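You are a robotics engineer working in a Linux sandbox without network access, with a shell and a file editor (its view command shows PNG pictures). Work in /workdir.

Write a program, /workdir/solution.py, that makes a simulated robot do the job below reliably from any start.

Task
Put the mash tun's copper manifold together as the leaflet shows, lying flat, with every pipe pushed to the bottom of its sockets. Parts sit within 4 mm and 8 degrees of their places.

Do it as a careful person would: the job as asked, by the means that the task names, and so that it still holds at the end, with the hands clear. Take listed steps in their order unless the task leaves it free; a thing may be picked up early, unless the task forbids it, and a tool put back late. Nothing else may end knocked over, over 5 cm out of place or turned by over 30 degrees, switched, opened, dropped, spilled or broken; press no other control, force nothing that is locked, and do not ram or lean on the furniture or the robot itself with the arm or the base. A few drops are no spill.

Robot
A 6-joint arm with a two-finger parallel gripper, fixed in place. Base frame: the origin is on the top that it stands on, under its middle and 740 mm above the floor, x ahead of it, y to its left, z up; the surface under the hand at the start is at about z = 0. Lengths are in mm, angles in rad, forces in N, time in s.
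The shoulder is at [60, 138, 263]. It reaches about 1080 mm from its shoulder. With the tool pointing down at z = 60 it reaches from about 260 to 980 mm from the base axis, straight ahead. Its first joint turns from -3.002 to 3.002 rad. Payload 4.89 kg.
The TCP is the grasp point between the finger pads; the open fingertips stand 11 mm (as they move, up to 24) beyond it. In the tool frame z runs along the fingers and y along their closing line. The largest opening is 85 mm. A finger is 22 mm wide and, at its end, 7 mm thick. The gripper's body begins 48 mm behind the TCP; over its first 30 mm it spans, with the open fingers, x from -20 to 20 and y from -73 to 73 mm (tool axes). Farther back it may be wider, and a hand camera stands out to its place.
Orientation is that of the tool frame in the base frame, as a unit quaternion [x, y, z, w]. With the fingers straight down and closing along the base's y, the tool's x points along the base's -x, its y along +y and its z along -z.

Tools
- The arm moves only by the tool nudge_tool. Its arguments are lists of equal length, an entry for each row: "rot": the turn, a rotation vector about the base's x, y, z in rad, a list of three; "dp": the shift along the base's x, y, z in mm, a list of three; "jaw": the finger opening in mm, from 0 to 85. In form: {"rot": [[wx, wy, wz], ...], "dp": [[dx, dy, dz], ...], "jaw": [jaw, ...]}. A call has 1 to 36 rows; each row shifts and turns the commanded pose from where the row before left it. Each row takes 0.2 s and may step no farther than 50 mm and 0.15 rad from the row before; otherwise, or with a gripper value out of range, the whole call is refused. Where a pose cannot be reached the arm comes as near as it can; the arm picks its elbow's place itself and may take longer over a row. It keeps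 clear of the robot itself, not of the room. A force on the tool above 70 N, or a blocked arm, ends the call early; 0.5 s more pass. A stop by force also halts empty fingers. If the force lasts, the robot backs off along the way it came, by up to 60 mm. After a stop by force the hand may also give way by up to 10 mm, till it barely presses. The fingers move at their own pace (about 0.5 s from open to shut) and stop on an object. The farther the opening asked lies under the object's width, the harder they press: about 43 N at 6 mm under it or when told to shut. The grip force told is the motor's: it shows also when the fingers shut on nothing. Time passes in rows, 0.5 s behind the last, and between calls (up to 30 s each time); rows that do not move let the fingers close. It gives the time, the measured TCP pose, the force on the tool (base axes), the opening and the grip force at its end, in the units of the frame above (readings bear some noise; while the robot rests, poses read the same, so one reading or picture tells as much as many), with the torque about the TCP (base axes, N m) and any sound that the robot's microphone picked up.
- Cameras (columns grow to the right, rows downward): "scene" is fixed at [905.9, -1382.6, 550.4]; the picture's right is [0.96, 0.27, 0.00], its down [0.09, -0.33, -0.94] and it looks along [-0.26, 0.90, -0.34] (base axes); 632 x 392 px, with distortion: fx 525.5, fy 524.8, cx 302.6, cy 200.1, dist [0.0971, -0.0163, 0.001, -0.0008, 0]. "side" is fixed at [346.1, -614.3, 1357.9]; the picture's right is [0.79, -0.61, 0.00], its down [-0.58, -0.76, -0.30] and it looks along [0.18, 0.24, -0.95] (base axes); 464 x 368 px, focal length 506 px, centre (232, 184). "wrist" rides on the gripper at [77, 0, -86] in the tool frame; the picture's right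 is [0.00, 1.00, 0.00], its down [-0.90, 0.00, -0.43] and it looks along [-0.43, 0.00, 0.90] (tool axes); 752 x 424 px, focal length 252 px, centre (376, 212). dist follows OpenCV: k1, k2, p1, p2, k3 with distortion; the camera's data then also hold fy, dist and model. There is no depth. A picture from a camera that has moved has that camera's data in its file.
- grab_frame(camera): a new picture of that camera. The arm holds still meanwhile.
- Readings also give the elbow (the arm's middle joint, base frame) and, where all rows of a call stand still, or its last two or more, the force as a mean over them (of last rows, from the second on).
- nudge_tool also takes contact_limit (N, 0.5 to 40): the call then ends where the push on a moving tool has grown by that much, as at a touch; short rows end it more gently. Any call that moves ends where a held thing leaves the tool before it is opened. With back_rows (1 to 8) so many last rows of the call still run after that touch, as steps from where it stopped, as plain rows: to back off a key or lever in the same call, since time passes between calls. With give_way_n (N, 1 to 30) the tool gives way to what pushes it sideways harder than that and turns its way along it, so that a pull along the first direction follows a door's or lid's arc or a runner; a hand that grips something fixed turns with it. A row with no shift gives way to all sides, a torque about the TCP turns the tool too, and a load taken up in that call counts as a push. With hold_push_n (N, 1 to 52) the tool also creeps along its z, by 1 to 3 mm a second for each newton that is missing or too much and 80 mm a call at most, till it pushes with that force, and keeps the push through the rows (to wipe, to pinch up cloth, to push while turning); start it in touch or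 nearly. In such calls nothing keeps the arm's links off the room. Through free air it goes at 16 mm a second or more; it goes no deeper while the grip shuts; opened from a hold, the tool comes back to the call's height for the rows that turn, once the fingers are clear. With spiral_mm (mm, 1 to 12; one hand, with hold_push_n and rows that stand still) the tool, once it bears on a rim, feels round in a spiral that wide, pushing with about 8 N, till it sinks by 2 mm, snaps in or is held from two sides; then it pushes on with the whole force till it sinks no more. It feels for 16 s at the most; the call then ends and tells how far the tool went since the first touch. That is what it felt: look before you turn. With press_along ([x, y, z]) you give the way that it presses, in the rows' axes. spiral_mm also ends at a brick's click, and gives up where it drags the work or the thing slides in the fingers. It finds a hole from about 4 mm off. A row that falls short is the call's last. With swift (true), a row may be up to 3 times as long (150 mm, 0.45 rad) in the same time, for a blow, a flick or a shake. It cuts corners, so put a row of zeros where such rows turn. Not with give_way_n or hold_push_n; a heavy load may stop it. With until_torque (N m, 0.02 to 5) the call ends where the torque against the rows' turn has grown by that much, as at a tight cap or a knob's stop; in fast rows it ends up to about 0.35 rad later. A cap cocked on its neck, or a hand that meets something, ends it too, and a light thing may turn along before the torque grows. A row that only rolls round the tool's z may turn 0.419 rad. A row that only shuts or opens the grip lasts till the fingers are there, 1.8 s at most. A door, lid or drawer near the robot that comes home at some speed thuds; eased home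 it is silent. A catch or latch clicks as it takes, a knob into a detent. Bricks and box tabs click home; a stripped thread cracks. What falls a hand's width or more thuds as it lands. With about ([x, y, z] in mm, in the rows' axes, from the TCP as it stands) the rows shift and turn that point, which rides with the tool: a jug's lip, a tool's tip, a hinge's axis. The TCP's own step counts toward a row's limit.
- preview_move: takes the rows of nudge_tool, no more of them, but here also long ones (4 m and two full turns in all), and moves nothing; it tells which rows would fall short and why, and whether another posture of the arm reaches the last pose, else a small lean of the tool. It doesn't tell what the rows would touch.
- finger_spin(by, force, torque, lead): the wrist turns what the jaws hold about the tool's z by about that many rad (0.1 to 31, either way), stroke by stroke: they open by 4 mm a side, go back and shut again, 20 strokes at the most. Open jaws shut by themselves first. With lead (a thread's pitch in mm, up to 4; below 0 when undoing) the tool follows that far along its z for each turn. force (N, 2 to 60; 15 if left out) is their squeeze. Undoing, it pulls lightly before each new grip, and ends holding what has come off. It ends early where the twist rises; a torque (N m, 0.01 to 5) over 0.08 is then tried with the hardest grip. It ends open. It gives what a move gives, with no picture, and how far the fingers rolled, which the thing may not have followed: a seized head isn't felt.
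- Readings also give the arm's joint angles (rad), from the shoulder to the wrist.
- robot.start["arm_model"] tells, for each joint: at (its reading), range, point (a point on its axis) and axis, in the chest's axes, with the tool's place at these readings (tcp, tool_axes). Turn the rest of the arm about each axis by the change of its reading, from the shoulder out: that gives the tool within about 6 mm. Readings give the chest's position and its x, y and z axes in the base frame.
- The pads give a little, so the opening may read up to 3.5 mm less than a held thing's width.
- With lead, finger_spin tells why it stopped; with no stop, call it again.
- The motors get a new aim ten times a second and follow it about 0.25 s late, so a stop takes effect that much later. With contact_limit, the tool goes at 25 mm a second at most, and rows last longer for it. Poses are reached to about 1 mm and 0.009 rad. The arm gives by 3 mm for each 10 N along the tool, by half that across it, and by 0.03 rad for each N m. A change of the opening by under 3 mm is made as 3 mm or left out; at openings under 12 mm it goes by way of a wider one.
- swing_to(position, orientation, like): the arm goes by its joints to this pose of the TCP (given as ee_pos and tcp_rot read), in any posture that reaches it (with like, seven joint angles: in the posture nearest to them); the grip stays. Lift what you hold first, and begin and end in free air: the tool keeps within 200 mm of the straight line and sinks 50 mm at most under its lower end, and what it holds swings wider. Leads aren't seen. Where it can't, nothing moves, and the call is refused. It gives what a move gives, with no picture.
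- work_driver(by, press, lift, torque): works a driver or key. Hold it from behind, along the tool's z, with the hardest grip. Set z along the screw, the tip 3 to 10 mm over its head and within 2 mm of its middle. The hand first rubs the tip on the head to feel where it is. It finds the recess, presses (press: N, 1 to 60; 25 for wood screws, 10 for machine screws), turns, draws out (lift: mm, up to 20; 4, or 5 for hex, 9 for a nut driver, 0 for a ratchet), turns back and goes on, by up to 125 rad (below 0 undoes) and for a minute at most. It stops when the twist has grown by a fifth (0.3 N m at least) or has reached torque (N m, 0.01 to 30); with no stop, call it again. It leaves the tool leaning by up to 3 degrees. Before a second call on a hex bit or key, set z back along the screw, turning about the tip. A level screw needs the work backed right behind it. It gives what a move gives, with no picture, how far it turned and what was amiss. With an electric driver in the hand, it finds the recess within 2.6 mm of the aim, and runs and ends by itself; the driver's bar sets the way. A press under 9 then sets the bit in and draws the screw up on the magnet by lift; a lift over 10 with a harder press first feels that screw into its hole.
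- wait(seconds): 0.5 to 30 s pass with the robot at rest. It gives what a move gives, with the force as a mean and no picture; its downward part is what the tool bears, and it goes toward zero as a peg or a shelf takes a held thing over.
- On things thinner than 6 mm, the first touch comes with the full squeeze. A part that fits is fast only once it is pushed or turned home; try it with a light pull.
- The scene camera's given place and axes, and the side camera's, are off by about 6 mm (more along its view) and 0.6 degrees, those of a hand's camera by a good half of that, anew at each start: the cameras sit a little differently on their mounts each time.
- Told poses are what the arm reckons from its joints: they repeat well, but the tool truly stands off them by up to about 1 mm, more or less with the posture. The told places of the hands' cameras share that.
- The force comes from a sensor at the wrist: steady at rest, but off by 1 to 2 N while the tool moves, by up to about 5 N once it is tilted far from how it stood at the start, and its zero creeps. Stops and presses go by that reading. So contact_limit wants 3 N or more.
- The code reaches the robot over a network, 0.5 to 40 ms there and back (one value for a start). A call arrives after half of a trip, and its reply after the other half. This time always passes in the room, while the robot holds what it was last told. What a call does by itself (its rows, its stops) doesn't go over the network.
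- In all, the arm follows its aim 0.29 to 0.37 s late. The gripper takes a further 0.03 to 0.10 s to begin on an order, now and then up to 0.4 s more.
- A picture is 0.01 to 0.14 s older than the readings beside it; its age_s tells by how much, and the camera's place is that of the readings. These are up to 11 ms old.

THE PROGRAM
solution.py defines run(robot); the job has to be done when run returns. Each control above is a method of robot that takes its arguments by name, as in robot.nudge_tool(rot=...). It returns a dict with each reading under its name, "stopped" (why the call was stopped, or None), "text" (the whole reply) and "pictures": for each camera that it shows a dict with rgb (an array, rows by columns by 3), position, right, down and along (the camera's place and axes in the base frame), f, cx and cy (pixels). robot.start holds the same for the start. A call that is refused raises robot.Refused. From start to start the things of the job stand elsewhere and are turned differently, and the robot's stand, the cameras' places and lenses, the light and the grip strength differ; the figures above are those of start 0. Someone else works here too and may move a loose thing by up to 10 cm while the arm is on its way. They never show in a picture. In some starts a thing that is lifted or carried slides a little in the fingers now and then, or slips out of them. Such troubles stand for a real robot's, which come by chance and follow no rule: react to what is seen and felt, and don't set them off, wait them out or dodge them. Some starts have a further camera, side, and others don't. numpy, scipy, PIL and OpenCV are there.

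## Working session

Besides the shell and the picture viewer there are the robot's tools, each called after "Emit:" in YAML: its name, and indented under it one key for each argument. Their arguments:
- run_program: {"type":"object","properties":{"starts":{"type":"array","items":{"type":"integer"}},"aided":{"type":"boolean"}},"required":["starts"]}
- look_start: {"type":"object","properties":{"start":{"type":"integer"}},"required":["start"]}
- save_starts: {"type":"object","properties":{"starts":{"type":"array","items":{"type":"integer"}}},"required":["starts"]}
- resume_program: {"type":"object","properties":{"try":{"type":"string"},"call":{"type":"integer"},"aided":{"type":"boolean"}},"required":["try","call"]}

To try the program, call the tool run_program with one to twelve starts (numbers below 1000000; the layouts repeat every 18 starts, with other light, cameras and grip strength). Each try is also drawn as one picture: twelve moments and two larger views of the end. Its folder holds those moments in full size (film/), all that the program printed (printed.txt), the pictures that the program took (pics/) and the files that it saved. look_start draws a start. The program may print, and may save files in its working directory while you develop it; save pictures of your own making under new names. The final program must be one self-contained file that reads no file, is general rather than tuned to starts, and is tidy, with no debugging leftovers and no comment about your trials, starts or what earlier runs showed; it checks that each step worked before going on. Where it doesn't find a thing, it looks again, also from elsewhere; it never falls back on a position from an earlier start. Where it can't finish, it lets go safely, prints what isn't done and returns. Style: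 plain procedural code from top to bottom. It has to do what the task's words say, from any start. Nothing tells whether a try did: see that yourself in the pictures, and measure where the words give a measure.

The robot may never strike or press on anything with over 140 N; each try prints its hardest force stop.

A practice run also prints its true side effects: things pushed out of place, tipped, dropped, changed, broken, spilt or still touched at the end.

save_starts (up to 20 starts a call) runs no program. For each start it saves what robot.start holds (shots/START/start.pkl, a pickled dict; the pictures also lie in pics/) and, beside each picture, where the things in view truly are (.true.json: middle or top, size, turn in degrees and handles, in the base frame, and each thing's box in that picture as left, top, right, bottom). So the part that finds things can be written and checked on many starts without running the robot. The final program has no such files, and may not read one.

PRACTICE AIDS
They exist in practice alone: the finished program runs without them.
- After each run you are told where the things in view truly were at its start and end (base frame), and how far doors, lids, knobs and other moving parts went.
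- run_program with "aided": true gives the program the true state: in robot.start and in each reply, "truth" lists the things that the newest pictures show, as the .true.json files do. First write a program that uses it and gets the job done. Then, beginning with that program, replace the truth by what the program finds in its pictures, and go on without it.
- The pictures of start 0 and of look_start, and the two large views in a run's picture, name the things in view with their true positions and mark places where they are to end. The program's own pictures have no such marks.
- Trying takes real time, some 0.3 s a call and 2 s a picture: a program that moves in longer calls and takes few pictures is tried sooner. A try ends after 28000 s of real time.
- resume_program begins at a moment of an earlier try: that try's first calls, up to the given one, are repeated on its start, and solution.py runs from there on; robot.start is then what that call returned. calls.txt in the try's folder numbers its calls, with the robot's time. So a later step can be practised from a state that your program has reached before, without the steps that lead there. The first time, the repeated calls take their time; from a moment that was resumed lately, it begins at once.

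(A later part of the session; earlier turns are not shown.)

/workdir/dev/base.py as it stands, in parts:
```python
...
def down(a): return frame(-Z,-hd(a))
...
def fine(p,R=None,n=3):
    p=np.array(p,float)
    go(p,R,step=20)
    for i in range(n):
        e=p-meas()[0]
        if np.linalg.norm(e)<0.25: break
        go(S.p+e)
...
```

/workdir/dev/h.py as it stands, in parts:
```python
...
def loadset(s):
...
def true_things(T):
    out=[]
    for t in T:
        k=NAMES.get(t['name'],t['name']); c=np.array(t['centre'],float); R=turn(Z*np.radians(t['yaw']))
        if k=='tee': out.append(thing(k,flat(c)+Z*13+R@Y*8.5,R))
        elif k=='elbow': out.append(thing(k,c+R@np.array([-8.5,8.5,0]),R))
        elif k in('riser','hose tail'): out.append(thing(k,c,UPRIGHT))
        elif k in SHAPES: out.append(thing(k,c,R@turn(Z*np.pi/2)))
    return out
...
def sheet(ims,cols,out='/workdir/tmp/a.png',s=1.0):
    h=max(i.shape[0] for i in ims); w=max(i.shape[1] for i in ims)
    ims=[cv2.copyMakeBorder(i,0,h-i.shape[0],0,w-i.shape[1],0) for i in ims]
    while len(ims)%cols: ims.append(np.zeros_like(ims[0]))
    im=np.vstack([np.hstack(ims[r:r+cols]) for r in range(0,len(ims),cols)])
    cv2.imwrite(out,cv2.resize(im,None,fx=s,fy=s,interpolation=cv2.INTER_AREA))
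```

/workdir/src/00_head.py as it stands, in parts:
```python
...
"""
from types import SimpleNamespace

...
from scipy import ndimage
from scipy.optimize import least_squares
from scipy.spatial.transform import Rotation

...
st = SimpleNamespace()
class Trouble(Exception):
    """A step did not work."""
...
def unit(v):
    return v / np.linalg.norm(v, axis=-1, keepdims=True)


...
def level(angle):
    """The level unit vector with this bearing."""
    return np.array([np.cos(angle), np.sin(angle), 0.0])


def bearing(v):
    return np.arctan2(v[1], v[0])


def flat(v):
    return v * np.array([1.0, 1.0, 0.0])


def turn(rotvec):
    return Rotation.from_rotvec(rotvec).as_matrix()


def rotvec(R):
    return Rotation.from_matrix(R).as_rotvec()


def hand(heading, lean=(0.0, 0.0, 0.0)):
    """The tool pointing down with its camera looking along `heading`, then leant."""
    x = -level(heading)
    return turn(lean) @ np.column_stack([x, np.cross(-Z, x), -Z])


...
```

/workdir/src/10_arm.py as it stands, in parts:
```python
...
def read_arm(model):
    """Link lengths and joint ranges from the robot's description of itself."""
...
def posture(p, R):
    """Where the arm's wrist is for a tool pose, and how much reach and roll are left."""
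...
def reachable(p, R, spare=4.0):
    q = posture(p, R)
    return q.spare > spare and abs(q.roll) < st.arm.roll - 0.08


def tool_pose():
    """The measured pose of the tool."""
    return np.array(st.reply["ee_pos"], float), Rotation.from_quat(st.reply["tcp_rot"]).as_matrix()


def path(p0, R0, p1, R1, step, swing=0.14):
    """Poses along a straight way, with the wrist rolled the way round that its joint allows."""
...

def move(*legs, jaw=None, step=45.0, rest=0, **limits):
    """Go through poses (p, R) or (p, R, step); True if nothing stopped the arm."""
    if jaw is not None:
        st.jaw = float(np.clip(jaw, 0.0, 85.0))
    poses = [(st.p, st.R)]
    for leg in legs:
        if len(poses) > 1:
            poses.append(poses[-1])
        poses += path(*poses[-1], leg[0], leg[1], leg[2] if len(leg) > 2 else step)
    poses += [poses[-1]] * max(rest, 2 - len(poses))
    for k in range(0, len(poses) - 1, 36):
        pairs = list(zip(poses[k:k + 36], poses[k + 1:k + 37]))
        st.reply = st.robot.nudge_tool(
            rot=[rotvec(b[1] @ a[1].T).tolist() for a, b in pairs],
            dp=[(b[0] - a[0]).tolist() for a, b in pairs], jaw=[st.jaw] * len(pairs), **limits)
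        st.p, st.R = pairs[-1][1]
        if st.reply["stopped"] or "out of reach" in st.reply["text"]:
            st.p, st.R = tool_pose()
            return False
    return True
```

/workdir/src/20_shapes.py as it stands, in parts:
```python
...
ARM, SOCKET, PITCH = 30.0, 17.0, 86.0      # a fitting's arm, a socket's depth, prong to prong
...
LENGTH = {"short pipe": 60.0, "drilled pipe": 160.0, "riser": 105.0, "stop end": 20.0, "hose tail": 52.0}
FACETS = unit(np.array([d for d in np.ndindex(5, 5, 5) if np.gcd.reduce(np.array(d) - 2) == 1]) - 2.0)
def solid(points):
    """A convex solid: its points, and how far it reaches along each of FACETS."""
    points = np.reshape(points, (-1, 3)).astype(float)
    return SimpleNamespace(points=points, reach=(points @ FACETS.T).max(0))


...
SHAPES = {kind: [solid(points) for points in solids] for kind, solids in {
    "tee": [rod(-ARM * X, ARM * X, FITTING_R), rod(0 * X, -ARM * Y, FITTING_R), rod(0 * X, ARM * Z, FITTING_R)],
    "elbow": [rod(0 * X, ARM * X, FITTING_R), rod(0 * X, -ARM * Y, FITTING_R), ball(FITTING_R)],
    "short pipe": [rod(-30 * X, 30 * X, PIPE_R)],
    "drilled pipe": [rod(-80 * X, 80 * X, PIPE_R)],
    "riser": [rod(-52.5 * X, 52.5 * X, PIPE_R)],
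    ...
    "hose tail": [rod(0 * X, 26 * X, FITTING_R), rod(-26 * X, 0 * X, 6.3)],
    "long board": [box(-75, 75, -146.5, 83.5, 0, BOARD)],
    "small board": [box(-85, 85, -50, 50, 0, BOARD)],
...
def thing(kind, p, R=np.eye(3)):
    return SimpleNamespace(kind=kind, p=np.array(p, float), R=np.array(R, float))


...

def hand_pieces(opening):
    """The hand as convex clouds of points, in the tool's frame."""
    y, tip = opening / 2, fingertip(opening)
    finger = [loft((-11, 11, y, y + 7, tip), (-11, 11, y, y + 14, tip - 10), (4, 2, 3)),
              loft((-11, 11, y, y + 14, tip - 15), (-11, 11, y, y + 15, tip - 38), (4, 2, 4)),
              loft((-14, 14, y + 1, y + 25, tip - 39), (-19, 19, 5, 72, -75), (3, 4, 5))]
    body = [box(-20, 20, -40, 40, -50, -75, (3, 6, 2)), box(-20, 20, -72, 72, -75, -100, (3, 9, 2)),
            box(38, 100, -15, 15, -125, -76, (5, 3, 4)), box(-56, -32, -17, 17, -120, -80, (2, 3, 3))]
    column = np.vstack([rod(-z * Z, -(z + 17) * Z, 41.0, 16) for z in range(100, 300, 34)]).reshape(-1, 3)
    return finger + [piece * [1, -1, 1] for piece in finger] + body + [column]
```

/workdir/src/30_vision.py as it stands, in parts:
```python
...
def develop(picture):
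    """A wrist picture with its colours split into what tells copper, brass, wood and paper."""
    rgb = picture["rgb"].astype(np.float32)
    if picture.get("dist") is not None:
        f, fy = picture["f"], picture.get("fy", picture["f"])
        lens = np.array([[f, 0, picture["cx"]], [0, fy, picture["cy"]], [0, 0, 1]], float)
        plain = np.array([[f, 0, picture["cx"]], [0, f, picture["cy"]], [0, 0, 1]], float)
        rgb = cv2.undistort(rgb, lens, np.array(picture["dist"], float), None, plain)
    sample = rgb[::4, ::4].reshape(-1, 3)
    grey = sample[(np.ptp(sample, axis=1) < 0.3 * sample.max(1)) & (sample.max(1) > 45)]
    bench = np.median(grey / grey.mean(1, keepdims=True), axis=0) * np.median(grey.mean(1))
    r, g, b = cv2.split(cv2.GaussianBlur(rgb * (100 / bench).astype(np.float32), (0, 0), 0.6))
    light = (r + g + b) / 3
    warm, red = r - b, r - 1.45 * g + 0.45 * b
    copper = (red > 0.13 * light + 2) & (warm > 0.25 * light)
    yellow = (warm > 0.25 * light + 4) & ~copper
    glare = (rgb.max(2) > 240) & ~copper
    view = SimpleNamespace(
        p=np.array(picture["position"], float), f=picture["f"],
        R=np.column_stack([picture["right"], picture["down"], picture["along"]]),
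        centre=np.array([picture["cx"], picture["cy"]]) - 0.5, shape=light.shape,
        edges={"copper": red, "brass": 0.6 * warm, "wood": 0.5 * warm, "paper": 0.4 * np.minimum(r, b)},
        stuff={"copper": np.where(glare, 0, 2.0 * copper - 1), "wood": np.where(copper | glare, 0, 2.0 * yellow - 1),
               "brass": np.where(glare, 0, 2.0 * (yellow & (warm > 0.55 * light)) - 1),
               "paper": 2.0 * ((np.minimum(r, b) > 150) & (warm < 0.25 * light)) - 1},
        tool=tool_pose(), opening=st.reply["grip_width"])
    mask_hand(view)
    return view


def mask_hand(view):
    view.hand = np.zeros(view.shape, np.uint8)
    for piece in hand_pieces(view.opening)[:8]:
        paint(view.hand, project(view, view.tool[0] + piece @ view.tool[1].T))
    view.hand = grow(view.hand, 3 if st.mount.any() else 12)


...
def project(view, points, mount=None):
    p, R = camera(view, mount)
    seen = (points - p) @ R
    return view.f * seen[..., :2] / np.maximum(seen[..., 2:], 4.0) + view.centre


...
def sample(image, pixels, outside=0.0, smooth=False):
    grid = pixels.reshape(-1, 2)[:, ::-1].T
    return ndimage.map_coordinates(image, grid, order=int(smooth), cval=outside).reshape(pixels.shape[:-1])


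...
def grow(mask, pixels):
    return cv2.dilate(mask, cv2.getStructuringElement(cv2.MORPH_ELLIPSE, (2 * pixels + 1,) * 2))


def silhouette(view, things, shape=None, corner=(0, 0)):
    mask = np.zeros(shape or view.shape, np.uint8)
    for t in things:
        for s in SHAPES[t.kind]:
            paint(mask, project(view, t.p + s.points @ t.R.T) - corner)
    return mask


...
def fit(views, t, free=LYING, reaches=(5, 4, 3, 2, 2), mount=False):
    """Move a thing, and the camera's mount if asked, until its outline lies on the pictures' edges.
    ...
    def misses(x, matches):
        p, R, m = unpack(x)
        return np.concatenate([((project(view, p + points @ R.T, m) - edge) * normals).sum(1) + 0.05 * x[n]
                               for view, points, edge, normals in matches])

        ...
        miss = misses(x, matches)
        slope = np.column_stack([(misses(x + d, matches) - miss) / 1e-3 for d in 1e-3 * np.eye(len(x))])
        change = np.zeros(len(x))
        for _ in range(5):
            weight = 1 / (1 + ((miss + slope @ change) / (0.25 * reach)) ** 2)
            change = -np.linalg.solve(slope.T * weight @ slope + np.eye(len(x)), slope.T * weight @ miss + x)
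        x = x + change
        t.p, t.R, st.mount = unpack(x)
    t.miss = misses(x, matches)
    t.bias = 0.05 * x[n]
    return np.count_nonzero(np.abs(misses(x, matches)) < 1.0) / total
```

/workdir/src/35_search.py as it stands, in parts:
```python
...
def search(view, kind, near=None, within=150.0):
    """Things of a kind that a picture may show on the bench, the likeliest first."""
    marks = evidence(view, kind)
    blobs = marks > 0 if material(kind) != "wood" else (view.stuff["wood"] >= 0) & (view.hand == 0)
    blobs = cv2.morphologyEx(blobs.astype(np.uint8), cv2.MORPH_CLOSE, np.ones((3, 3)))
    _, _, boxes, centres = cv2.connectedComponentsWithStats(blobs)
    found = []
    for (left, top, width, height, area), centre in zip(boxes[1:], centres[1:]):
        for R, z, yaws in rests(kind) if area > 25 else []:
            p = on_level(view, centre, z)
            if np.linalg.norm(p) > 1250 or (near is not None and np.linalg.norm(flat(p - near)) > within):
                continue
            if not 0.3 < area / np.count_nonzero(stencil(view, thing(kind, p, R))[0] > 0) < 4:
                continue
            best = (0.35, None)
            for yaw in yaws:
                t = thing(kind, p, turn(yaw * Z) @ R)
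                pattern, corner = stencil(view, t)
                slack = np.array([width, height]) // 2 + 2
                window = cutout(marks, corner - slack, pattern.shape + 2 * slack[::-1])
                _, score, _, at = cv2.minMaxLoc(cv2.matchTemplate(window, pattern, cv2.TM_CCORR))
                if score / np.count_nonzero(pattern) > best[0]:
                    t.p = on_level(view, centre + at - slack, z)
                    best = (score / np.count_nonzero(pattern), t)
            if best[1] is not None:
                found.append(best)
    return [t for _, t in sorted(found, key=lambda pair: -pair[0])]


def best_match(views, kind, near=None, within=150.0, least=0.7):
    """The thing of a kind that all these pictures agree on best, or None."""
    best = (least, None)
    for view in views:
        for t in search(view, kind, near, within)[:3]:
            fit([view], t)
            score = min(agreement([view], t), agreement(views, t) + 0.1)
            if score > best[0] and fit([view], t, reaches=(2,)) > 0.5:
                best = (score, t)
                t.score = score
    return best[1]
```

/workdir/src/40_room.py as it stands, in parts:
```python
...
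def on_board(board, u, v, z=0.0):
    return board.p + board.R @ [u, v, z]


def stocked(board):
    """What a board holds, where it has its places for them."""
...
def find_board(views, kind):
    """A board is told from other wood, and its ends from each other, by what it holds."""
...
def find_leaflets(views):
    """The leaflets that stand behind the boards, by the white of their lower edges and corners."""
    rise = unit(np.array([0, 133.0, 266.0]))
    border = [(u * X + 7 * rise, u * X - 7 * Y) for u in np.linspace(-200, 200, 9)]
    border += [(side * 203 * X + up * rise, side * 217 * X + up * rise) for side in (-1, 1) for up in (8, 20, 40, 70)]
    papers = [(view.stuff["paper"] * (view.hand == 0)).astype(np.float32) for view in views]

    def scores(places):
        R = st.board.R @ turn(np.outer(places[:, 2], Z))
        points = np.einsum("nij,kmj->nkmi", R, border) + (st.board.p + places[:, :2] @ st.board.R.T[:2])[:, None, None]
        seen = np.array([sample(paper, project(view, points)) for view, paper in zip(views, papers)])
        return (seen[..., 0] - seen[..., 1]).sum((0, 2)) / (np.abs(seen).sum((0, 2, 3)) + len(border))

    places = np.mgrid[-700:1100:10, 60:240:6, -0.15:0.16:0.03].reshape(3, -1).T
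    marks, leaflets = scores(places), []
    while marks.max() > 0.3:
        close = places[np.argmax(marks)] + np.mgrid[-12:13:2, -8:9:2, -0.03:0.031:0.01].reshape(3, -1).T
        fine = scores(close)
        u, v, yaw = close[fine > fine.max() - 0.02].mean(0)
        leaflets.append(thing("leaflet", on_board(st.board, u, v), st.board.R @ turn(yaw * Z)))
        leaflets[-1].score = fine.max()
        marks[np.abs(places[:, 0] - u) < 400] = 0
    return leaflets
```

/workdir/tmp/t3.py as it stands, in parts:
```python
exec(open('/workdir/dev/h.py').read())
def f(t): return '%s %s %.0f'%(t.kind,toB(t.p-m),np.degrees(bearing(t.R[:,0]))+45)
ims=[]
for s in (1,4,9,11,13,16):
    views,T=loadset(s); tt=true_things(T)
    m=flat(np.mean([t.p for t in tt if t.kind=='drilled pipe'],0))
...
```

View /workdir/tmp/a.png

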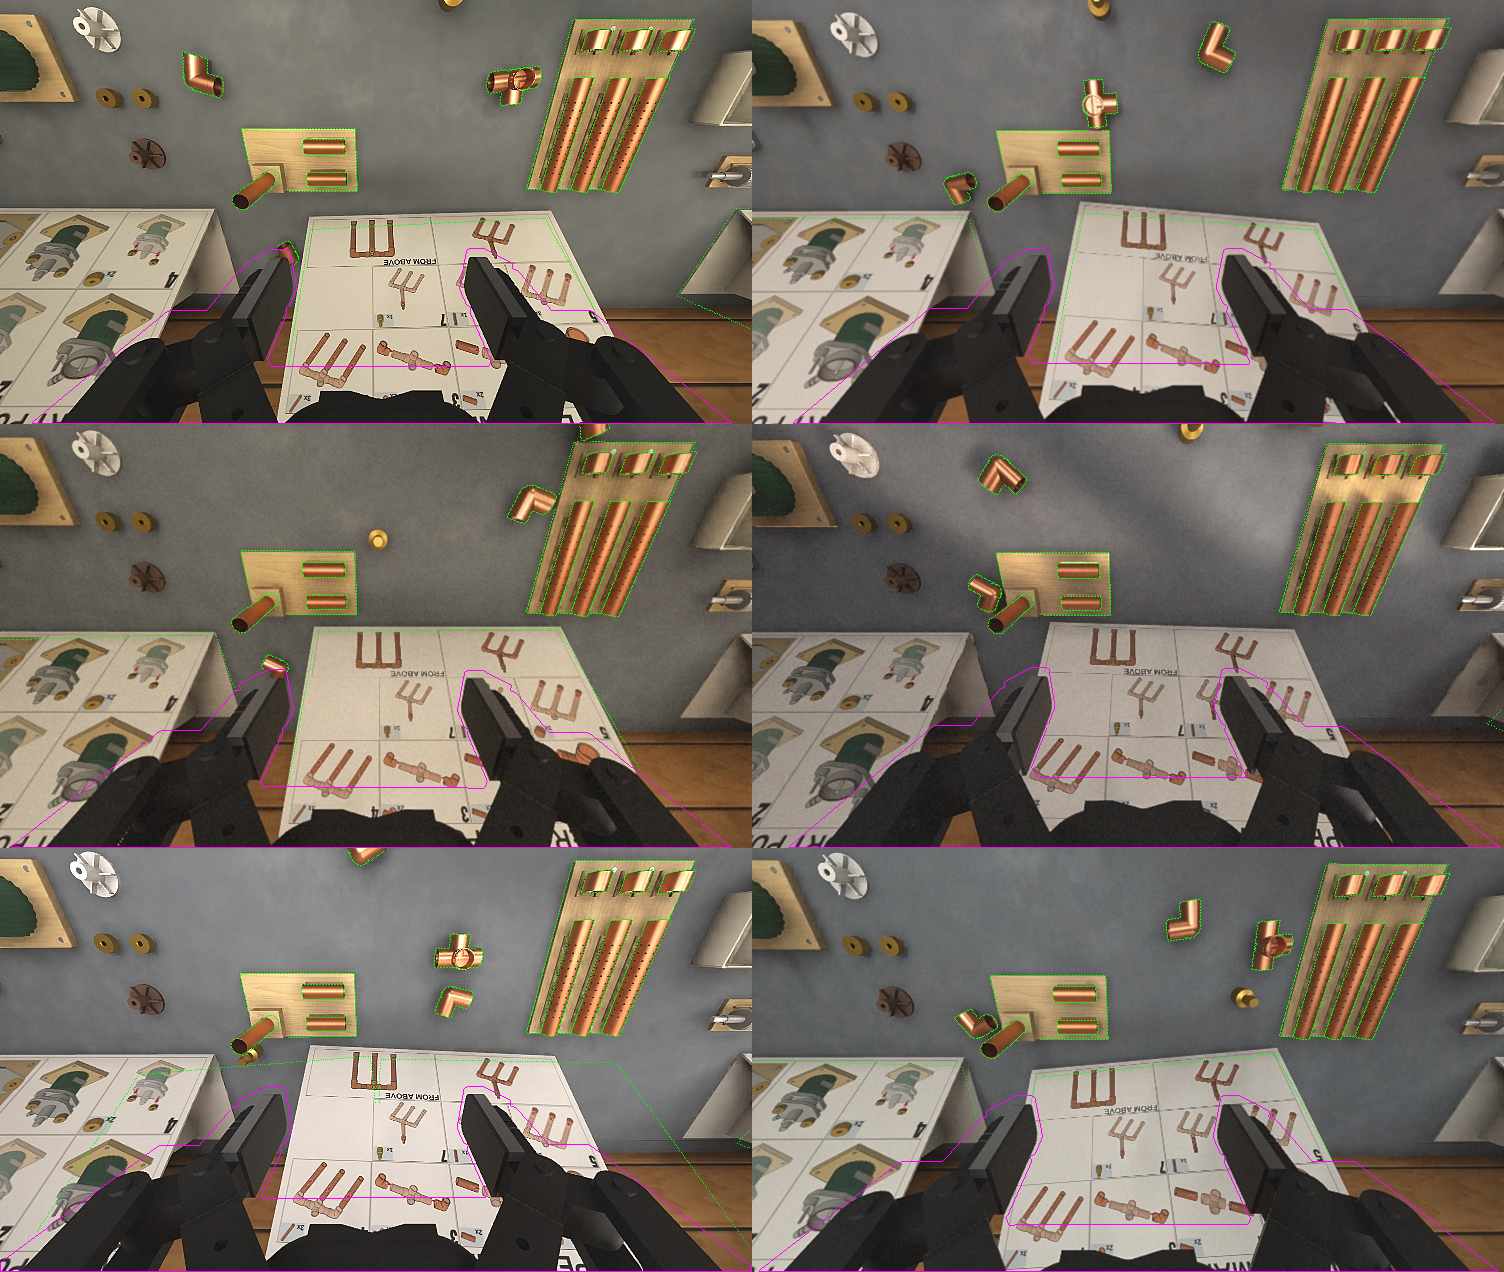

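```bash
cd /workdir; cat > tmp/t4.py <<'E'
exec(open('/workdir/dev/h.py').read())
import matplotlib; matplotlib.use('Agg'); import matplotlib.pyplot as plt
fig,ax=plt.subplots(2,3,figsize=(15,9))
for a,s in zip(ax.flat,(1,4,9,11,13,16)):
    views,T=loadset(s); tt=true_things(T)
    b=find_board(views[:1],'long board'); st.board=b; st.things=[b]+stocked(b)
    fit([v for v in views if v.tag!='close'],b,reaches=(14,10,6,4,3,2,2),mount=True)
    P={'copper':[],'brass':[],'wood':[]}
    for v in views:
        mask_hand(v)
        rgb=v.rgb.astype(np.float32); sm=rgb[::4,::4].reshape(-1,3); grey=sm[(np.ptp(sm,axis=1)<0.3*sm.max(1))&(sm.max(1)>45)]
        bench=np.median(grey/grey.mean(1,keepdims=True),axis=0)*np.median(grey.mean(1))
        n=cv2.GaussianBlur(rgb*(100/bench).astype(np.float32),(0,0),0.6)
        for k,ts in (('copper',[t for t in tt if t.kind in('tee','elbow','riser')]),('brass',[t for t in tt if t.kind=='hose tail']),('wood',[b])):
            mk=cv2.erode(silhouette(v,ts),np.ones((4,4)))&~v.hand
            if k=='wood': mk&=~grow(silhouette(v,tt),3)
            P[k].append(n[mk>0])
    print(s,bench)
    for k,c in (('wood','g'),('copper','r'),('brass','b')):
        x=np.vstack(P[k]); x=x[np.random.permutation(len(x))[:2500]]; l=x.mean(1)
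        a.plot((x[:,0]-x[:,2])/l,(x[:,0]-1.45*x[:,1]+0.45*x[:,2])/l,c+'.',ms=1.5)
    a.grid(); a.set_xlim(-.2,1.7); a.set_ylim(-.2,.9)
plt.tight_layout(); plt.savefig('tmp/a.png',dpi=80)
E
python3 tmp/t4.py
```

```text
Traceback (most recent call last):
  File "/workdir/tmp/t4.py", line 2, in <module>
    import matplotlib; matplotlib.use('Agg'); import matplotlib.pyplot as plt
    ^^^^^^^^^^^^^^^^^
ModuleNotFoundError: No module named 'matplotlib'
```

View /workdir/tmp/a.png

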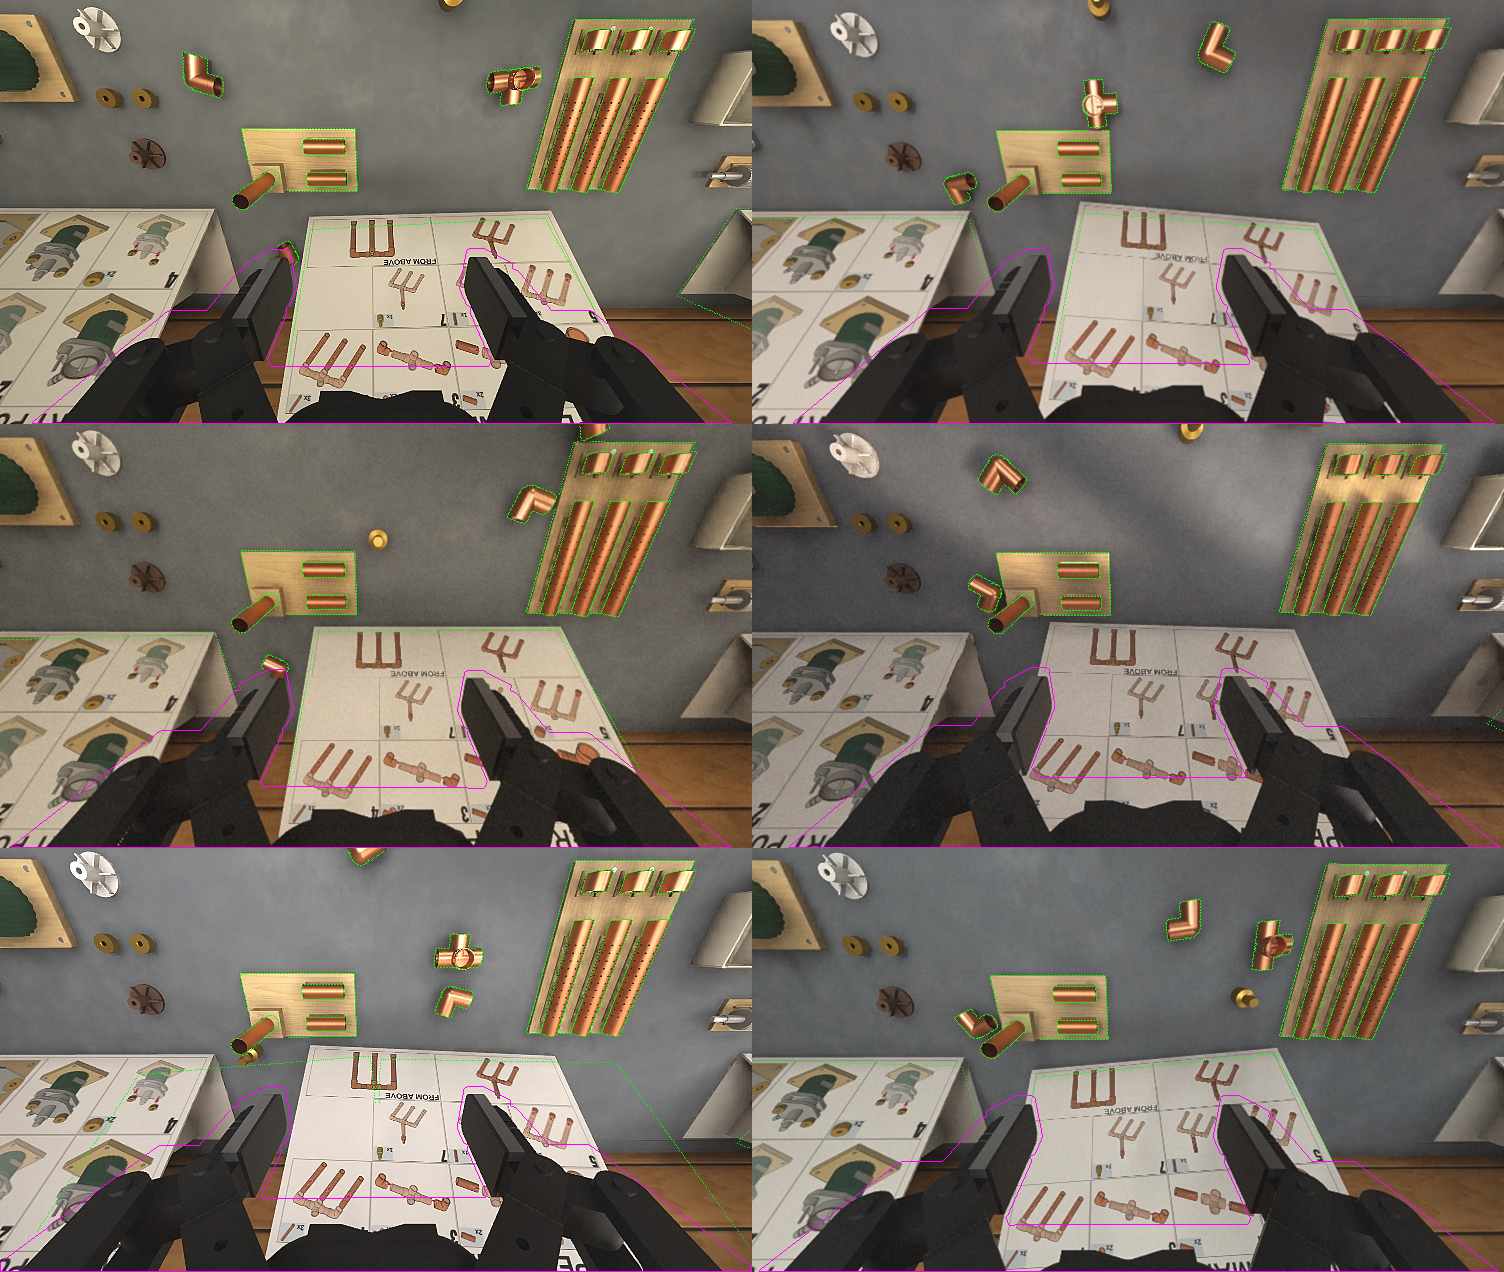

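```bash
cd /workdir; python3 - <<'E'
s=open('tmp/t4.py').read()
s=s.replace("import matplotlib; matplotlib.use('Agg'); import matplotlib.pyplot as plt\nfig,ax=plt.subplots(2,3,figsize=(15,9))\nfor a,s in zip(ax.flat,(1,4,9,11,13,16)):","ims=[]\nfor s in (1,4,9,11,13,16):")
s=s[:s.index("    for k,c in (('wood','g')")]+'''    im=np.full((275,400,3),255,np.uint8)
    for w in np.arange(0,1.7,.25): cv2.line(im,(int((w+.2)*200),0),(int((w+.2)*200),275),(210,210,210))
    for w in np.arange(0,.9,.1): cv2.line(im,(0,int((.9-w)*250)),(400,int((.9-w)*250)),(210,210,210) if w else (0,0,0))
    for k,c in (('wood',(0,160,0)),('copper',(0,0,255)),('brass',(255,0,0))):
        x=np.vstack(P[k]); x=x[np.random.permutation(len(x))[:2500]]; l=x.mean(1)
        for a,b in zip((x[:,0]-x[:,2])/l,(x[:,0]-1.45*x[:,1]+0.45*x[:,2])/l): cv2.circle(im,(int((a+.2)*200),int((.9-b)*250)),0,c)
    ims.append(im)
sheet(ims,3)
'''
open('tmp/t4.py','w').write(s)
E
python3 tmp/t4.py
```

```text
1 [119.26 116.79 107.05]
4 [108.62 106.33 104.16]
9 [116.12 110.32  99.67]
11 [120.44 114.56 110.16]
13 [115.   114.67 114.67]
16 [105.25 106.99 107.02]
```

View /workdir/tmp/a.png

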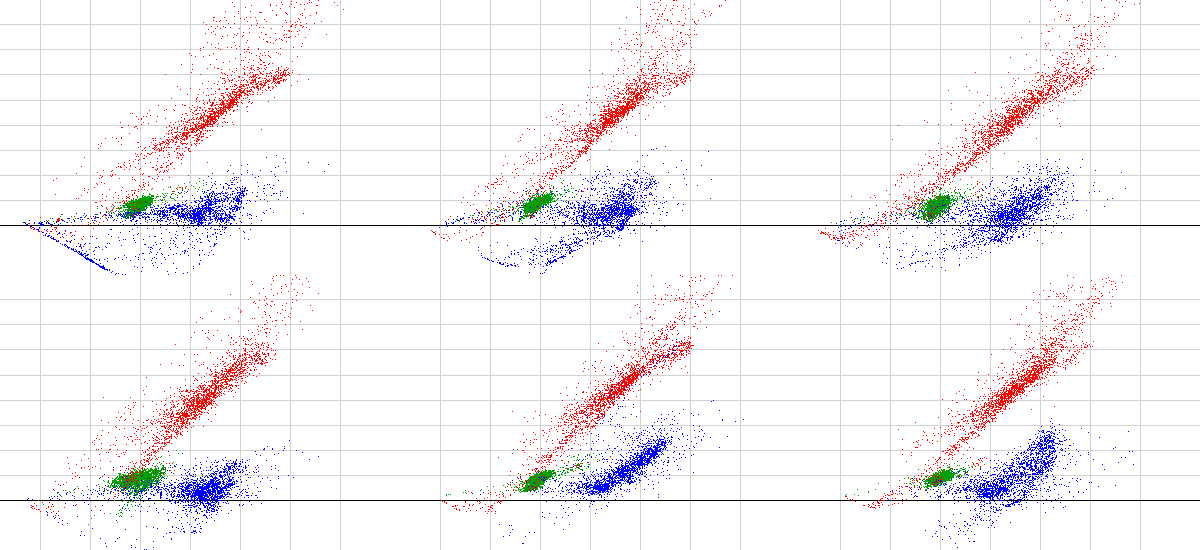

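```bash
cd /workdir; python3 - <<'E'
s=open('src/30_vision.py').read()
a=s.index("    copper = (red > 0.13"); b=s.index("        tool=tool_pose()")
s=s[:a]+'''    coloured = warm > 0.25 * light + 5
    copper = coloured & (red > 0.31 * warm)
    glare = (rgb.max(2) > 240) & ~copper
    view = SimpleNamespace(
        p=np.array(picture["position"], float), f=picture["f"],
        R=np.column_stack([picture["right"], picture["down"], picture["along"]]),
        centre=np.array([picture["cx"], picture["cy"]]) - 0.5, shape=light.shape, white=np.minimum(r, b),
        edges={"copper": red, "brass": 0.6 * warm, "wood": 0.5 * warm},
        stuff={"copper": np.where(glare, 0, 2.0 * copper - 1),
               "wood": np.where(copper | glare, 0, 2.0 * coloured - 1),
               "brass": np.where(glare, 0, 2.0 * (coloured & ~copper) - 1)},
'''+s[b:]
s=s.replace('which tells copper, brass, wood and paper','which tells copper, brass and wood')
open('src/30_vision.py','w').write(s)
s=open('src/40_room.py').read()
s=s.replace('''    papers = [(view.stuff["paper"] * (view.hand == 0)).astype(np.float32) for view in views]''','''    whites = [np.where(view.hand | silhouette(view, st.things), np.nan, np.log(view.white + 10)) for view in views]''')
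s=s.replace('''        seen = np.array([sample(paper, project(view, points)) for view, paper in zip(views, papers)])
        return (seen[..., 0] - seen[..., 1]).sum((0, 2)) / (np.abs(seen).sum((0, 2, 3)) + len(border))''','''        seen = np.array([sample(white, project(view, points), np.nan) for view, white in zip(views, whites)])
        contrast = np.clip((seen[..., 0] - seen[..., 1]) / 0.3, -1, 1)
        return np.nansum(contrast, (0, 2)) / (np.isfinite(contrast).sum((0, 2)) + 6)''')
s=s.replace("while marks.max() > 0.3:","while marks.max() > 0.45:")
open('src/40_room.py','w').write(s)
E
python3 tmp/t3.py | grep -v "tee\|elbow \[\|board"
```

```text
   ['leaflet [819.39 122.82   0.  ] -0 0.87', 'leaflet [236.31 129.88   0.  ] 2 0.89', 'leaflet [-513.59  123.28    0.  ] -0 0.78'] 0.9s
   hose tail [ 239.41 -167.57   26.  ] 41 0.85 err [ 1.35 -0.22  0.  ] -4.3 2.8s
   ['leaflet [206.07 126.46   0.  ] -6 0.88', 'leaflet [820.71 123.51   0.  ] -0 0.87', 'leaflet [-510.97  120.45    0.  ] 0 0.74'] 0.8s
   hose tail [ 368.22 -161.29   26.  ] 43 0.79 err [ 1.94 -1.49  0.  ] -2.0 2.9s
   ['leaflet [223.34 111.31   0.  ] 0 0.87', 'leaflet [820.5  124.29   0.  ] -0 0.87', 'leaflet [-513.91  122.64    0.  ] 0 0.77'] 0.8s
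   hose tail [327.14 -30.31  26.  ] 45 0.87 err [1.4  0.81 0.  ] -0.3 2.8s
      next best hose tail [ 780.6  -133.09   13.  ] 178 0.60
   ['leaflet [252.89 110.13   0.  ] -2 0.88', 'leaflet [820.65 124.86   0.  ] -1 0.87', 'leaflet [-515.74  120.56    0.  ] 0 0.76'] 0.7s
   hose tail [ 257.01 -158.71   26.  ] 45 0.84 err [1.74 0.87 0.  ] 0.1 2.7s
      next best hose tail [ 786.37 -131.7    13.  ] 182 0.72
   ['leaflet [228.34 115.71   0.  ] -3 0.87', 'leaflet [817.89 122.72   0.  ] -0 0.87', 'leaflet [-516.07  122.73    0.  ] -0 0.76'] 0.8s
   hose tail [536.1  113.81  26.  ] 44 0.85 err [ 1.77 -0.03  0.  ] -0.6 2.9s
   ['leaflet [285.61 125.99   0.  ] 6 0.88', 'leaflet [818.01 122.37   0.  ] -0 0.86', 'leaflet [-513.66  122.21    0.  ] -0 0.77'] 0.8s
   hose tail [156.15  17.39  26.  ] 42 0.85 err [ 0.82 -0.28  0.  ] -2.6 2.9s
      next best hose tail [ 770.31 -134.05   26.  ] 46 0.79
```

View /workdir/tmp/a.png

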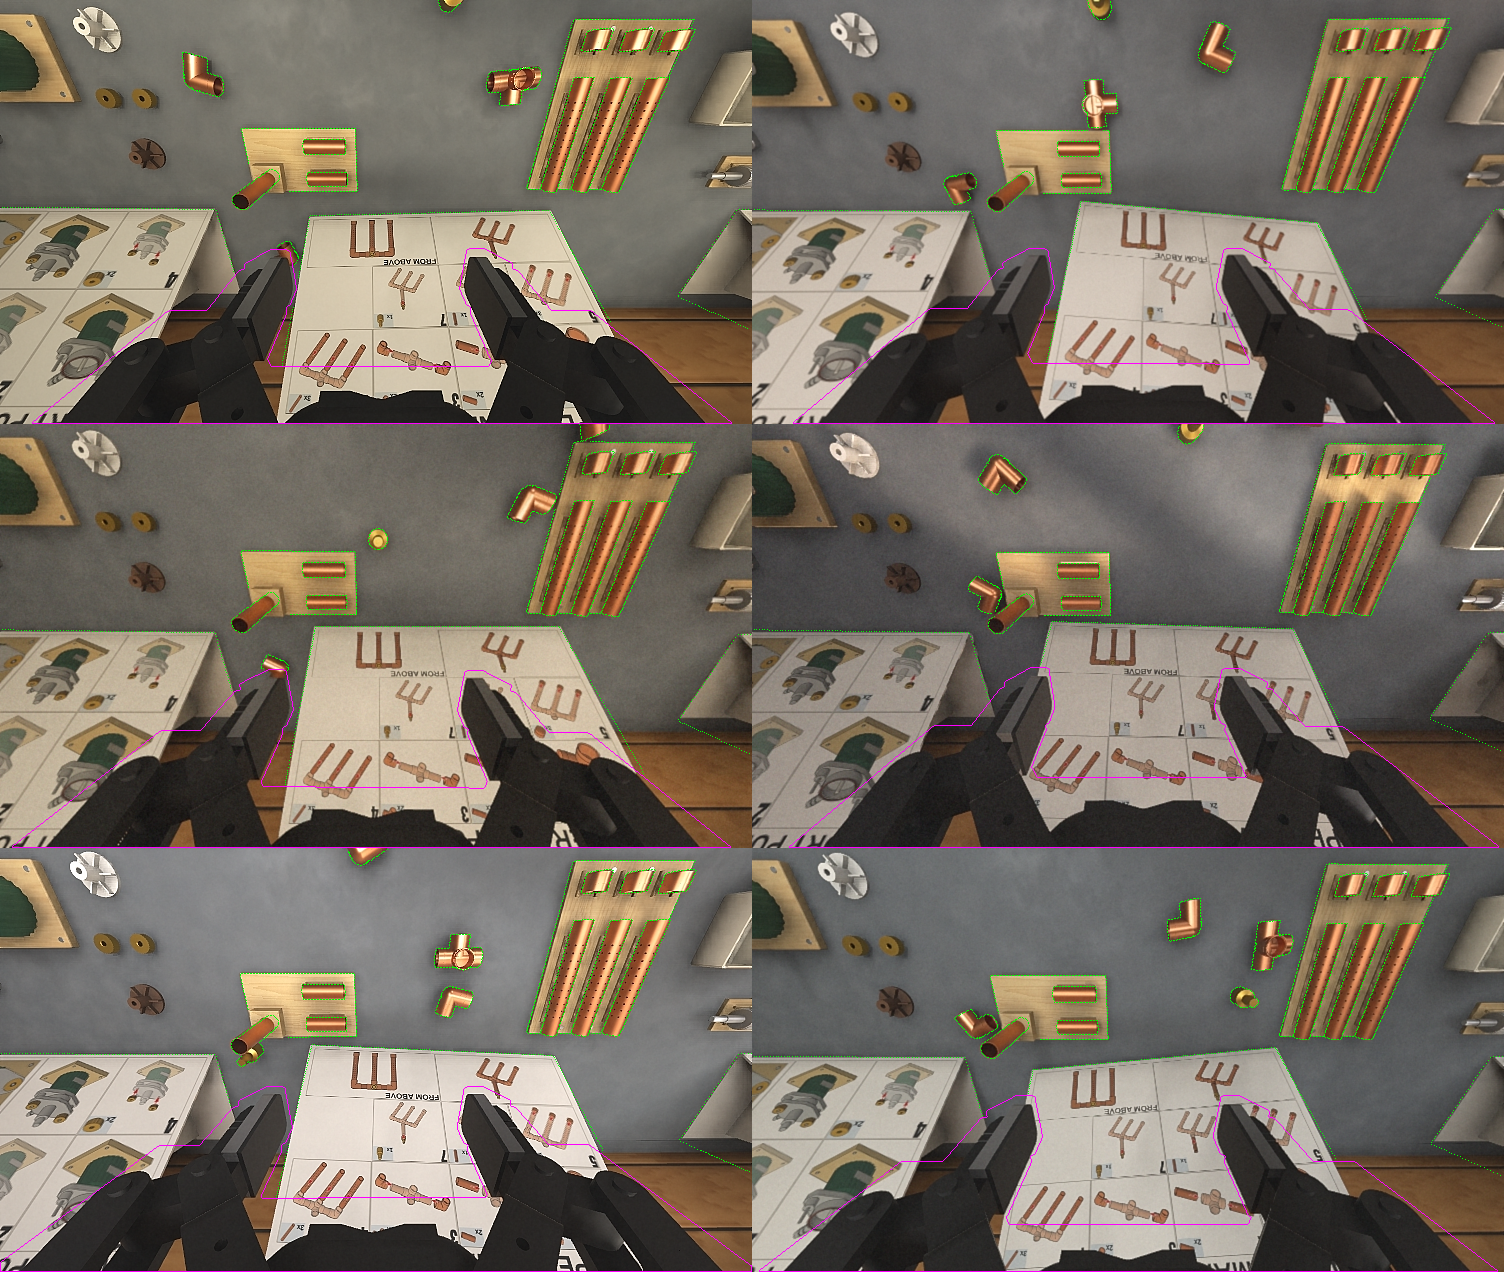

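```bash
cd /workdir; python3 - <<'E'
s=open('src/10_arm.py').read()
a=s.index('def move(')
s=s[:a]+'''def move(*legs, jaw=None, step=45.0, rest=0, **limits):
    """Go through poses (p, R) or (p, R, step); True if nothing stopped the arm."""
    if jaw is not None:
        st.jaw = float(np.clip(jaw, 0.0, 85.0))
    poses = [tool_pose()]
    for leg in legs:
        if len(poses) > 1:
            poses.append(poses[-1])
        poses += path(*poses[-1], leg[0], leg[1], leg[2] if len(leg) > 2 else step)
    poses += [poses[-1]] * max(rest, 2 - len(poses))
    for k in range(0, len(poses) - 1, 36):
        pairs = list(zip(poses[k:k + 36], poses[k + 1:k + 37]))
        st.reply = st.robot.nudge_tool(
            rot=[rotvec(b[1] @ a[1].T).tolist() for a, b in pairs],
            dp=[(b[0] - a[0]).tolist() for a, b in pairs], jaw=[st.jaw] * len(pairs), **limits)
        follow_load()
        if st.reply["stopped"] or "out of reach" in st.reply["text"]:
            log("STOP", st.reply["stopped"], "reach" * ("out of reach" in st.reply["text"]))  #D
            return False
    return True


def shift(offset, **options):
    p, R = tool_pose()
    return move((p + offset, R), **options)


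def settle(p, R, within=0.25):
    """Come to a pose more closely than one move does."""
    for _ in range(5):
        now = tool_pose()
        if np.linalg.norm(p - now[0]) < within and np.linalg.norm(rotvec(R @ now[1].T)) < 0.005:
            return
        move((p, R), step=15.0)


def follow_load():
    """Keep track of what the hand holds, and notice when it is gone."""
    t = st.held
    if t is None:
        return
    p, R = tool_pose()
    t.p, t.R = p + R @ t.hold[0], R @ t.hold[1]
    if st.reply["grip_width"] < t.width - 5.0:
        st.held, t.lost = None, True
        raise Trouble(f"the {t.kind} slipped out of the fingers")


'''
open('src/10_arm.py','w').write(s)
s=open('src/20_shapes.py').read()
s=s.replace('''    return SimpleNamespace(kind=kind, p=np.array(p, float), R=np.array(R, float))
''','''    return SimpleNamespace(kind=kind, p=np.array(p, float), R=np.array(R, float), lost=False, fitted=False)


def seat(t, way):
    """The pipe's end or the socket's bottom that faces most nearly along `way`: its place and its axis."""
    depth = {"tee": ARM - SOCKET, "elbow": ARM - SOCKET, "stop end": 10 - SOCKET, "hose tail": 26 - SOCKET}
    axes = {"tee": [X, -X, -Y, Z], "elbow": [X, -Y], "stop end": [X], "hose tail": [X]}.get(t.kind, [X, -X])
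    axis = max((t.R @ a for a in axes), key=lambda a: a @ way)
    return t.p + axis * (depth[t.kind] if t.kind in depth else LENGTH[t.kind] / 2), axis
''')
s=s.replace("def hand_pieces(opening):","@lru_cache(maxsize=None)\ndef hand_pieces(opening):")
open('src/20_shapes.py','w').write(s)
s=open('src/00_head.py').read()
s=s.replace("from types import","from functools import lru_cache\nfrom types import").replace("from scipy.optimize import least_squares\n","")
open('src/00_head.py','w').write(s)
s=open('src/30_vision.py').read()
s=s.replace('''"brass": np.where(glare, 0, 2.0 * (coloured & ~copper) - 1)},''','''"brass": np.where(coloured & ~copper, 1.0 * (warm > 0.58 * light), np.where(glare, 0, -1))},''')
s=s.replace('hand_pieces(view.opening)','hand_pieces(round(view.opening))')
s=s.replace('''    t.miss = misses(x, matches)
    t.bias = 0.05 * x[n]
''','''    t.miss = misses(x, matches)  #D
    t.bias = 0.05 * x[n]  #D
''')
open('src/30_vision.py','w').write(s)
s=open('src/35_search.py').read()
s=s.replace("if np.linalg.norm(p) > 1250 or (near","if np.linalg.norm(p) > 1190 or (near").replace("t.score = score\n","t.score = score  #D\n")
open('src/35_search.py','w').write(s)
s=open('src/40_room.py').read()
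s=s.replace("t.score = score\n","t.score = score  #D\n").replace("leaflets[-1].score = fine.max()\n","leaflets[-1].score = fine.max()  #D\n")
s+='''def look_from(point, heading, lean=0.0):
    """Take a picture with the camera at a point, or as near to it as the arm reaches."""
    R = hand(heading, lean * level(bearing(point) - np.pi / 2))
    p = point - R @ st.lens
    for _ in range(40):
        if posture(p, R).spare < 10:
            p = p + 10 * unit(flat(p)) * (1 if np.linalg.norm(flat(p)) < 500 else -1)
    travel(p, R, jaw=85)
    return look()


def overviews():
    """Pictures of the bench from one place after another."""
    wall = bearing(st.board.R[:, 1])
    for u, v, z, heading, lean in ((220, -200, 380, 0, 0), (330, -60, 400, 0, 0), (430, -130, 380, -1.0, 0.2),
                                   (500, -20, 330, -0.4, 0.45), (250, -300, 330, -1.6, 0), (40, -150, 330, 0.5, 0),
                                   (150, -20, 330, -2.6, 0), (560, -120, 300, 0.2, 0.45)):
        try:
            yield look_from(on_board(st.board, u, v, z), wall + heading, lean)
        except Trouble:
            continue


def survey():
    """Find the boards, the leaflets and every part, and learn how the camera sits on the hand."""
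    p, R = tool_pose()
    move((flat(p) + max(p[2], 380) * Z, R), jaw=85)
    for azimuth in (0.0, -0.6, 0.6, -1.2, 1.2):
        move((430 * level(azimuth) + 380 * Z, hand(azimuth)), rest=1)
        views = [look()]
        st.board = find_board(views, "long board")
        if st.board is not None:
            break
    else:
        raise Trouble("the board with the drilled pipes is not to be seen")
    st.things = [st.board] + stocked(st.board)
    wall = bearing(st.board.R[:, 1])
    for u, v, z, heading in ((0, 0, 300, np.pi), (-70, -35, 200, -np.pi / 2), (0, -110, 200, 0)):
        views.append(look_from(on_board(st.board, u, v, z), wall + heading))
    more = overviews()
    views += islice(more, 3)
    if fit(views, st.board, reaches=(14, 10, 6, 4, 3, 2, 2), mount=True) < 0.4:
        raise Trouble("the pictures of the pipe board do not agree")
    for view in views:
        mask_hand(view)
    st.things = [st.board] + stocked(st.board)
    st.things += find_leaflets(views)
    wanted = ["small board", "tee", "elbow", "elbow", "hose tail"]
    while True:
        for kind in list(wanted):
            t = find_board(views, kind) if kind == "small board" else best_match(views[4:], kind)
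            if t is not None:
                wanted.remove(kind)
                st.things.append(t)
                if kind == "small board":
                    st.things += stocked(t) + [thing("block", on_board(t, 51, 24), t.R)]
        if not wanted:
            log("survey", st.mount[:3], np.degrees(st.mount[3:]), *[tell(t) for t in st.things if t.kind in ("leaflet", "tee", "elbow", "hose tail")])  #D
            return
        views.append(next(more, None))
        if views[-1] is None:
            raise Trouble("not to be seen: " + ", ".join(wanted))


'''
open('src/40_room.py','w').write(s)
s=open('src/00_head.py').read()
s=s.replace("from types import","from itertools import islice\nfrom types import")
open('src/00_head.py','w').write(s)
E
cat > src/38_routes.py <<'E'
# ---------------------------------------------------------------- keeping clear

def distance(points, t):
    """About how near a cloud of points comes to a thing; 40 stands for far."""
    local, least = (points - t.p) @ t.R, 40.0
    for s in SHAPES[t.kind]:
        near = local[np.all((local > s.low - least) & (local < s.high + least), axis=1)]
        if len(near):
            least = min(least, (near @ FACETS.T - s.reach).max(1).min())
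    return least


def hand_cloud(opening, load=None):
    """Points on the hand, and on a load (kind, place and turn in the tool's frame)."""
    clouds = list(hand_pieces(round(opening)))
    if load is not None:
        kind, p, R = load
        clouds += [p + np.linspace(*np.split(s.points[::6], 2), 9).reshape(-1, 3) @ R.T for s in SHAPES[kind]]
    return np.vstack(clouds)


def room(p, R, cloud, ignore=None):
    """How near the hand at a pose comes to any known thing, and the height of its lowest point."""
    points, least = p + cloud @ R.T, 30.0
    low, high = points.min(0) - 120, points.max(0) + 120
    for t in st.things:
        if t is ignore or t is st.held or t.lost:
            continue
        if t.kind == "leaflet":
            joints = posture(p, R).joints[:, None] + 55 * FACETS[::4]
            least = min(least, distance(points, t) - 8, distance(joints.reshape(-1, 3), t) - 8)
        elif t is st.board or np.all((t.p > low) & (t.p < high)):
            least = min(least, distance(points, t))
    return least, points[:, 2].min()


def drawn_back(p, R, height):
    """A pose moved back along the fingers until the TCP is at least that high."""
    p = p + R[:, 2] * max(0.0, height - p[2]) / R[2, 2]
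    for _ in range(20):
        if posture(p, R).spare < 3:
            p = p - 5 * unit(flat(p))
    return p, R


def route(p, R, opening):
    """The lowest clear way to a pose: up, across, perhaps by way of the open bench, and down."""
    start, goal = tool_pose(), (p, R)
    cloud = hand_cloud(opening, st.held and (st.held.kind, *st.held.hold))
    floor = 25.0 if st.held or np.linalg.norm(flat(p - start[0])) < 60 else 58.0

    def clear(a, b, need, lowest):
        for pose in path(*a, *b, 12.0, 0.1):
            if not reachable(*pose, spare=0.0):
                return False
            near, low = room(*pose, cloud)
            if near < need or low < lowest:
                return False
        return True

    out, back = min(8.0, room(*start, cloud)[0] - 1), min(8.0, room(*goal, cloud)[0] - 1)
    if min(out, back) > 5 and clear(start, goal, min(out, back), floor):
        return [goal]
    for detour in (False, True):
        for height in (55, 70, 90, 120, 160, 210, 270, 340):
            a, b = drawn_back(*start, height), drawn_back(*goal, height)
            if not (clear(start, a, out, -5) and clear(b, goal, back, -5)):
                continue
            hub = on_board(st.board, 260, -170, height + 20)
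            for vias in [[(hub, a[1])], [(hub, b[1])], [(hub, a[1]), (hub, b[1])]] if detour else [[]]:
                stops = [a] + vias + [b]
                if all(clear(*leg, 7.0, floor) for leg in zip(stops, stops[1:])):
                    first = [(*a, 20.0)] if np.linalg.norm(a[0] - start[0]) > 0.5 else []
                    return first + stops[1:] + ([(*goal, 20.0)] if np.linalg.norm(b[0] - p) > 0.5 else [])
    return None


def travel(p, R, jaw=None):
    """Go to a pose by a clear way; the fingers change their opening once they are there."""
    legs = route(p, R, st.held.width if st.held else st.jaw)
    if legs is None:
        raise Trouble("there is no clear way for the hand")
    if not move(*legs, rest=1):
        raise Trouble("the arm was stopped on its way")
    if jaw is not None and abs(jaw - st.jaw) > 1:
        move(jaw=jaw)


E
python3 - <<'E'
s=open('/workdir/src/20_shapes.py').read()
s=s.replace("return SimpleNamespace(points=points, reach=(points @ FACETS.T).max(0))","return SimpleNamespace(points=points, low=points.min(0), high=points.max(0), reach=(points @ FACETS.T).max(0))")
open('/workdir/src/20_shapes.py','w').write(s)
E
cat > dev/trace.py <<'E'


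# ---- development only
import pickle, time as _time
np.set_printoptions(precision=1, suppress=True, linewidth=250)
def B(p): return (np.asarray(p, float) - st.board.p) @ st.board.R
def Bv(v): return np.asarray(v, float) @ st.board.R
def yaw(t): return np.degrees(bearing(Bv(t.R[:, 0])))
def tell(t): return "%s%s%.1f" % (t.kind[:5], B(t.p), yaw(t))
def log(*a): print("%5.1f" % st.reply["time"], *[("%.2f" % x if isinstance(x, float) else x) for x in a])
_NAMES = {"four-way tee": "tee", "riser pipe": "riser"}
def true_of(t):
    T = getattr(st, "truth", None) or []
    T = [x for x in T if _NAMES.get(x["name"], x["name"]) == t.kind]
    if not T: return ""
    x = min(T, key=lambda x: np.linalg.norm(np.array(x["centre"]) - t.p))
    c = np.array(x["centre"], float); R = turn(Z * np.radians(x["yaw"]))
    if t.kind == "tee": c = c - 8.5 * Z + R @ Y * 8.5
    if t.kind == "elbow": c = c + R @ np.array([-8.5, 8.5, 0])
    return "true%s y%.0f t%d" % (B(c), np.degrees(bearing(Bv(R[:, 0]))), x["tilt"])
SHOTS = []
def look():
    r = st.robot.grab_frame(camera="wrist")
    st.truth = r.get("truth")
    v = develop(r["pictures"]["wrist"])
    SHOTS.append(dict(n=len(SHOTS), time=st.reply["time"], pic={k: x for k, x in r["pictures"]["wrist"].items() if k != "rgb"}, pose=tool_pose(), jaw=st.reply["grip_width"],
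                      mount=st.mount.copy(), truth=st.truth, things=[(t.kind, t.p.copy(), t.R.copy(), t.lost) for t in st.things]))
    return v
_run = run
def run(robot):
    try:
        _run(robot)
    finally:
        pickle.dump(dict(shots=SHOTS, start={k: v for k, v in robot.start.items() if k != "pictures"}, mount=st.mount,
                         things=[(t.kind, t.p, t.R, t.lost) for t in st.things]), open("log.pkl", "wb"))
E
cat > dev/build.sh <<'E'
#!/bin/bash
cd /workdir
if [ "$1" = final ]; then cat src/*.py | grep -v '#D$' > solution.py; else cat src/*.py dev/trace.py > solution.py; fi
python3 -m py_compile solution.py && wc -l solution.py
E
chmod +x dev/build.sh
cat > src/70_job.py <<'E'
def run(robot):
    st.robot, st.reply, st.jaw = robot, robot.start, 85.0
    st.held, st.things, st.mount = None, [], np.zeros(6)
    read_arm(robot.start["arm_model"])
    p, R = tool_pose()
    st.lens = (np.array(robot.start["pictures"]["wrist"]["position"]) - p) @ R
    survey()
E
dev/build.sh
```

```text
781 solution.py
```

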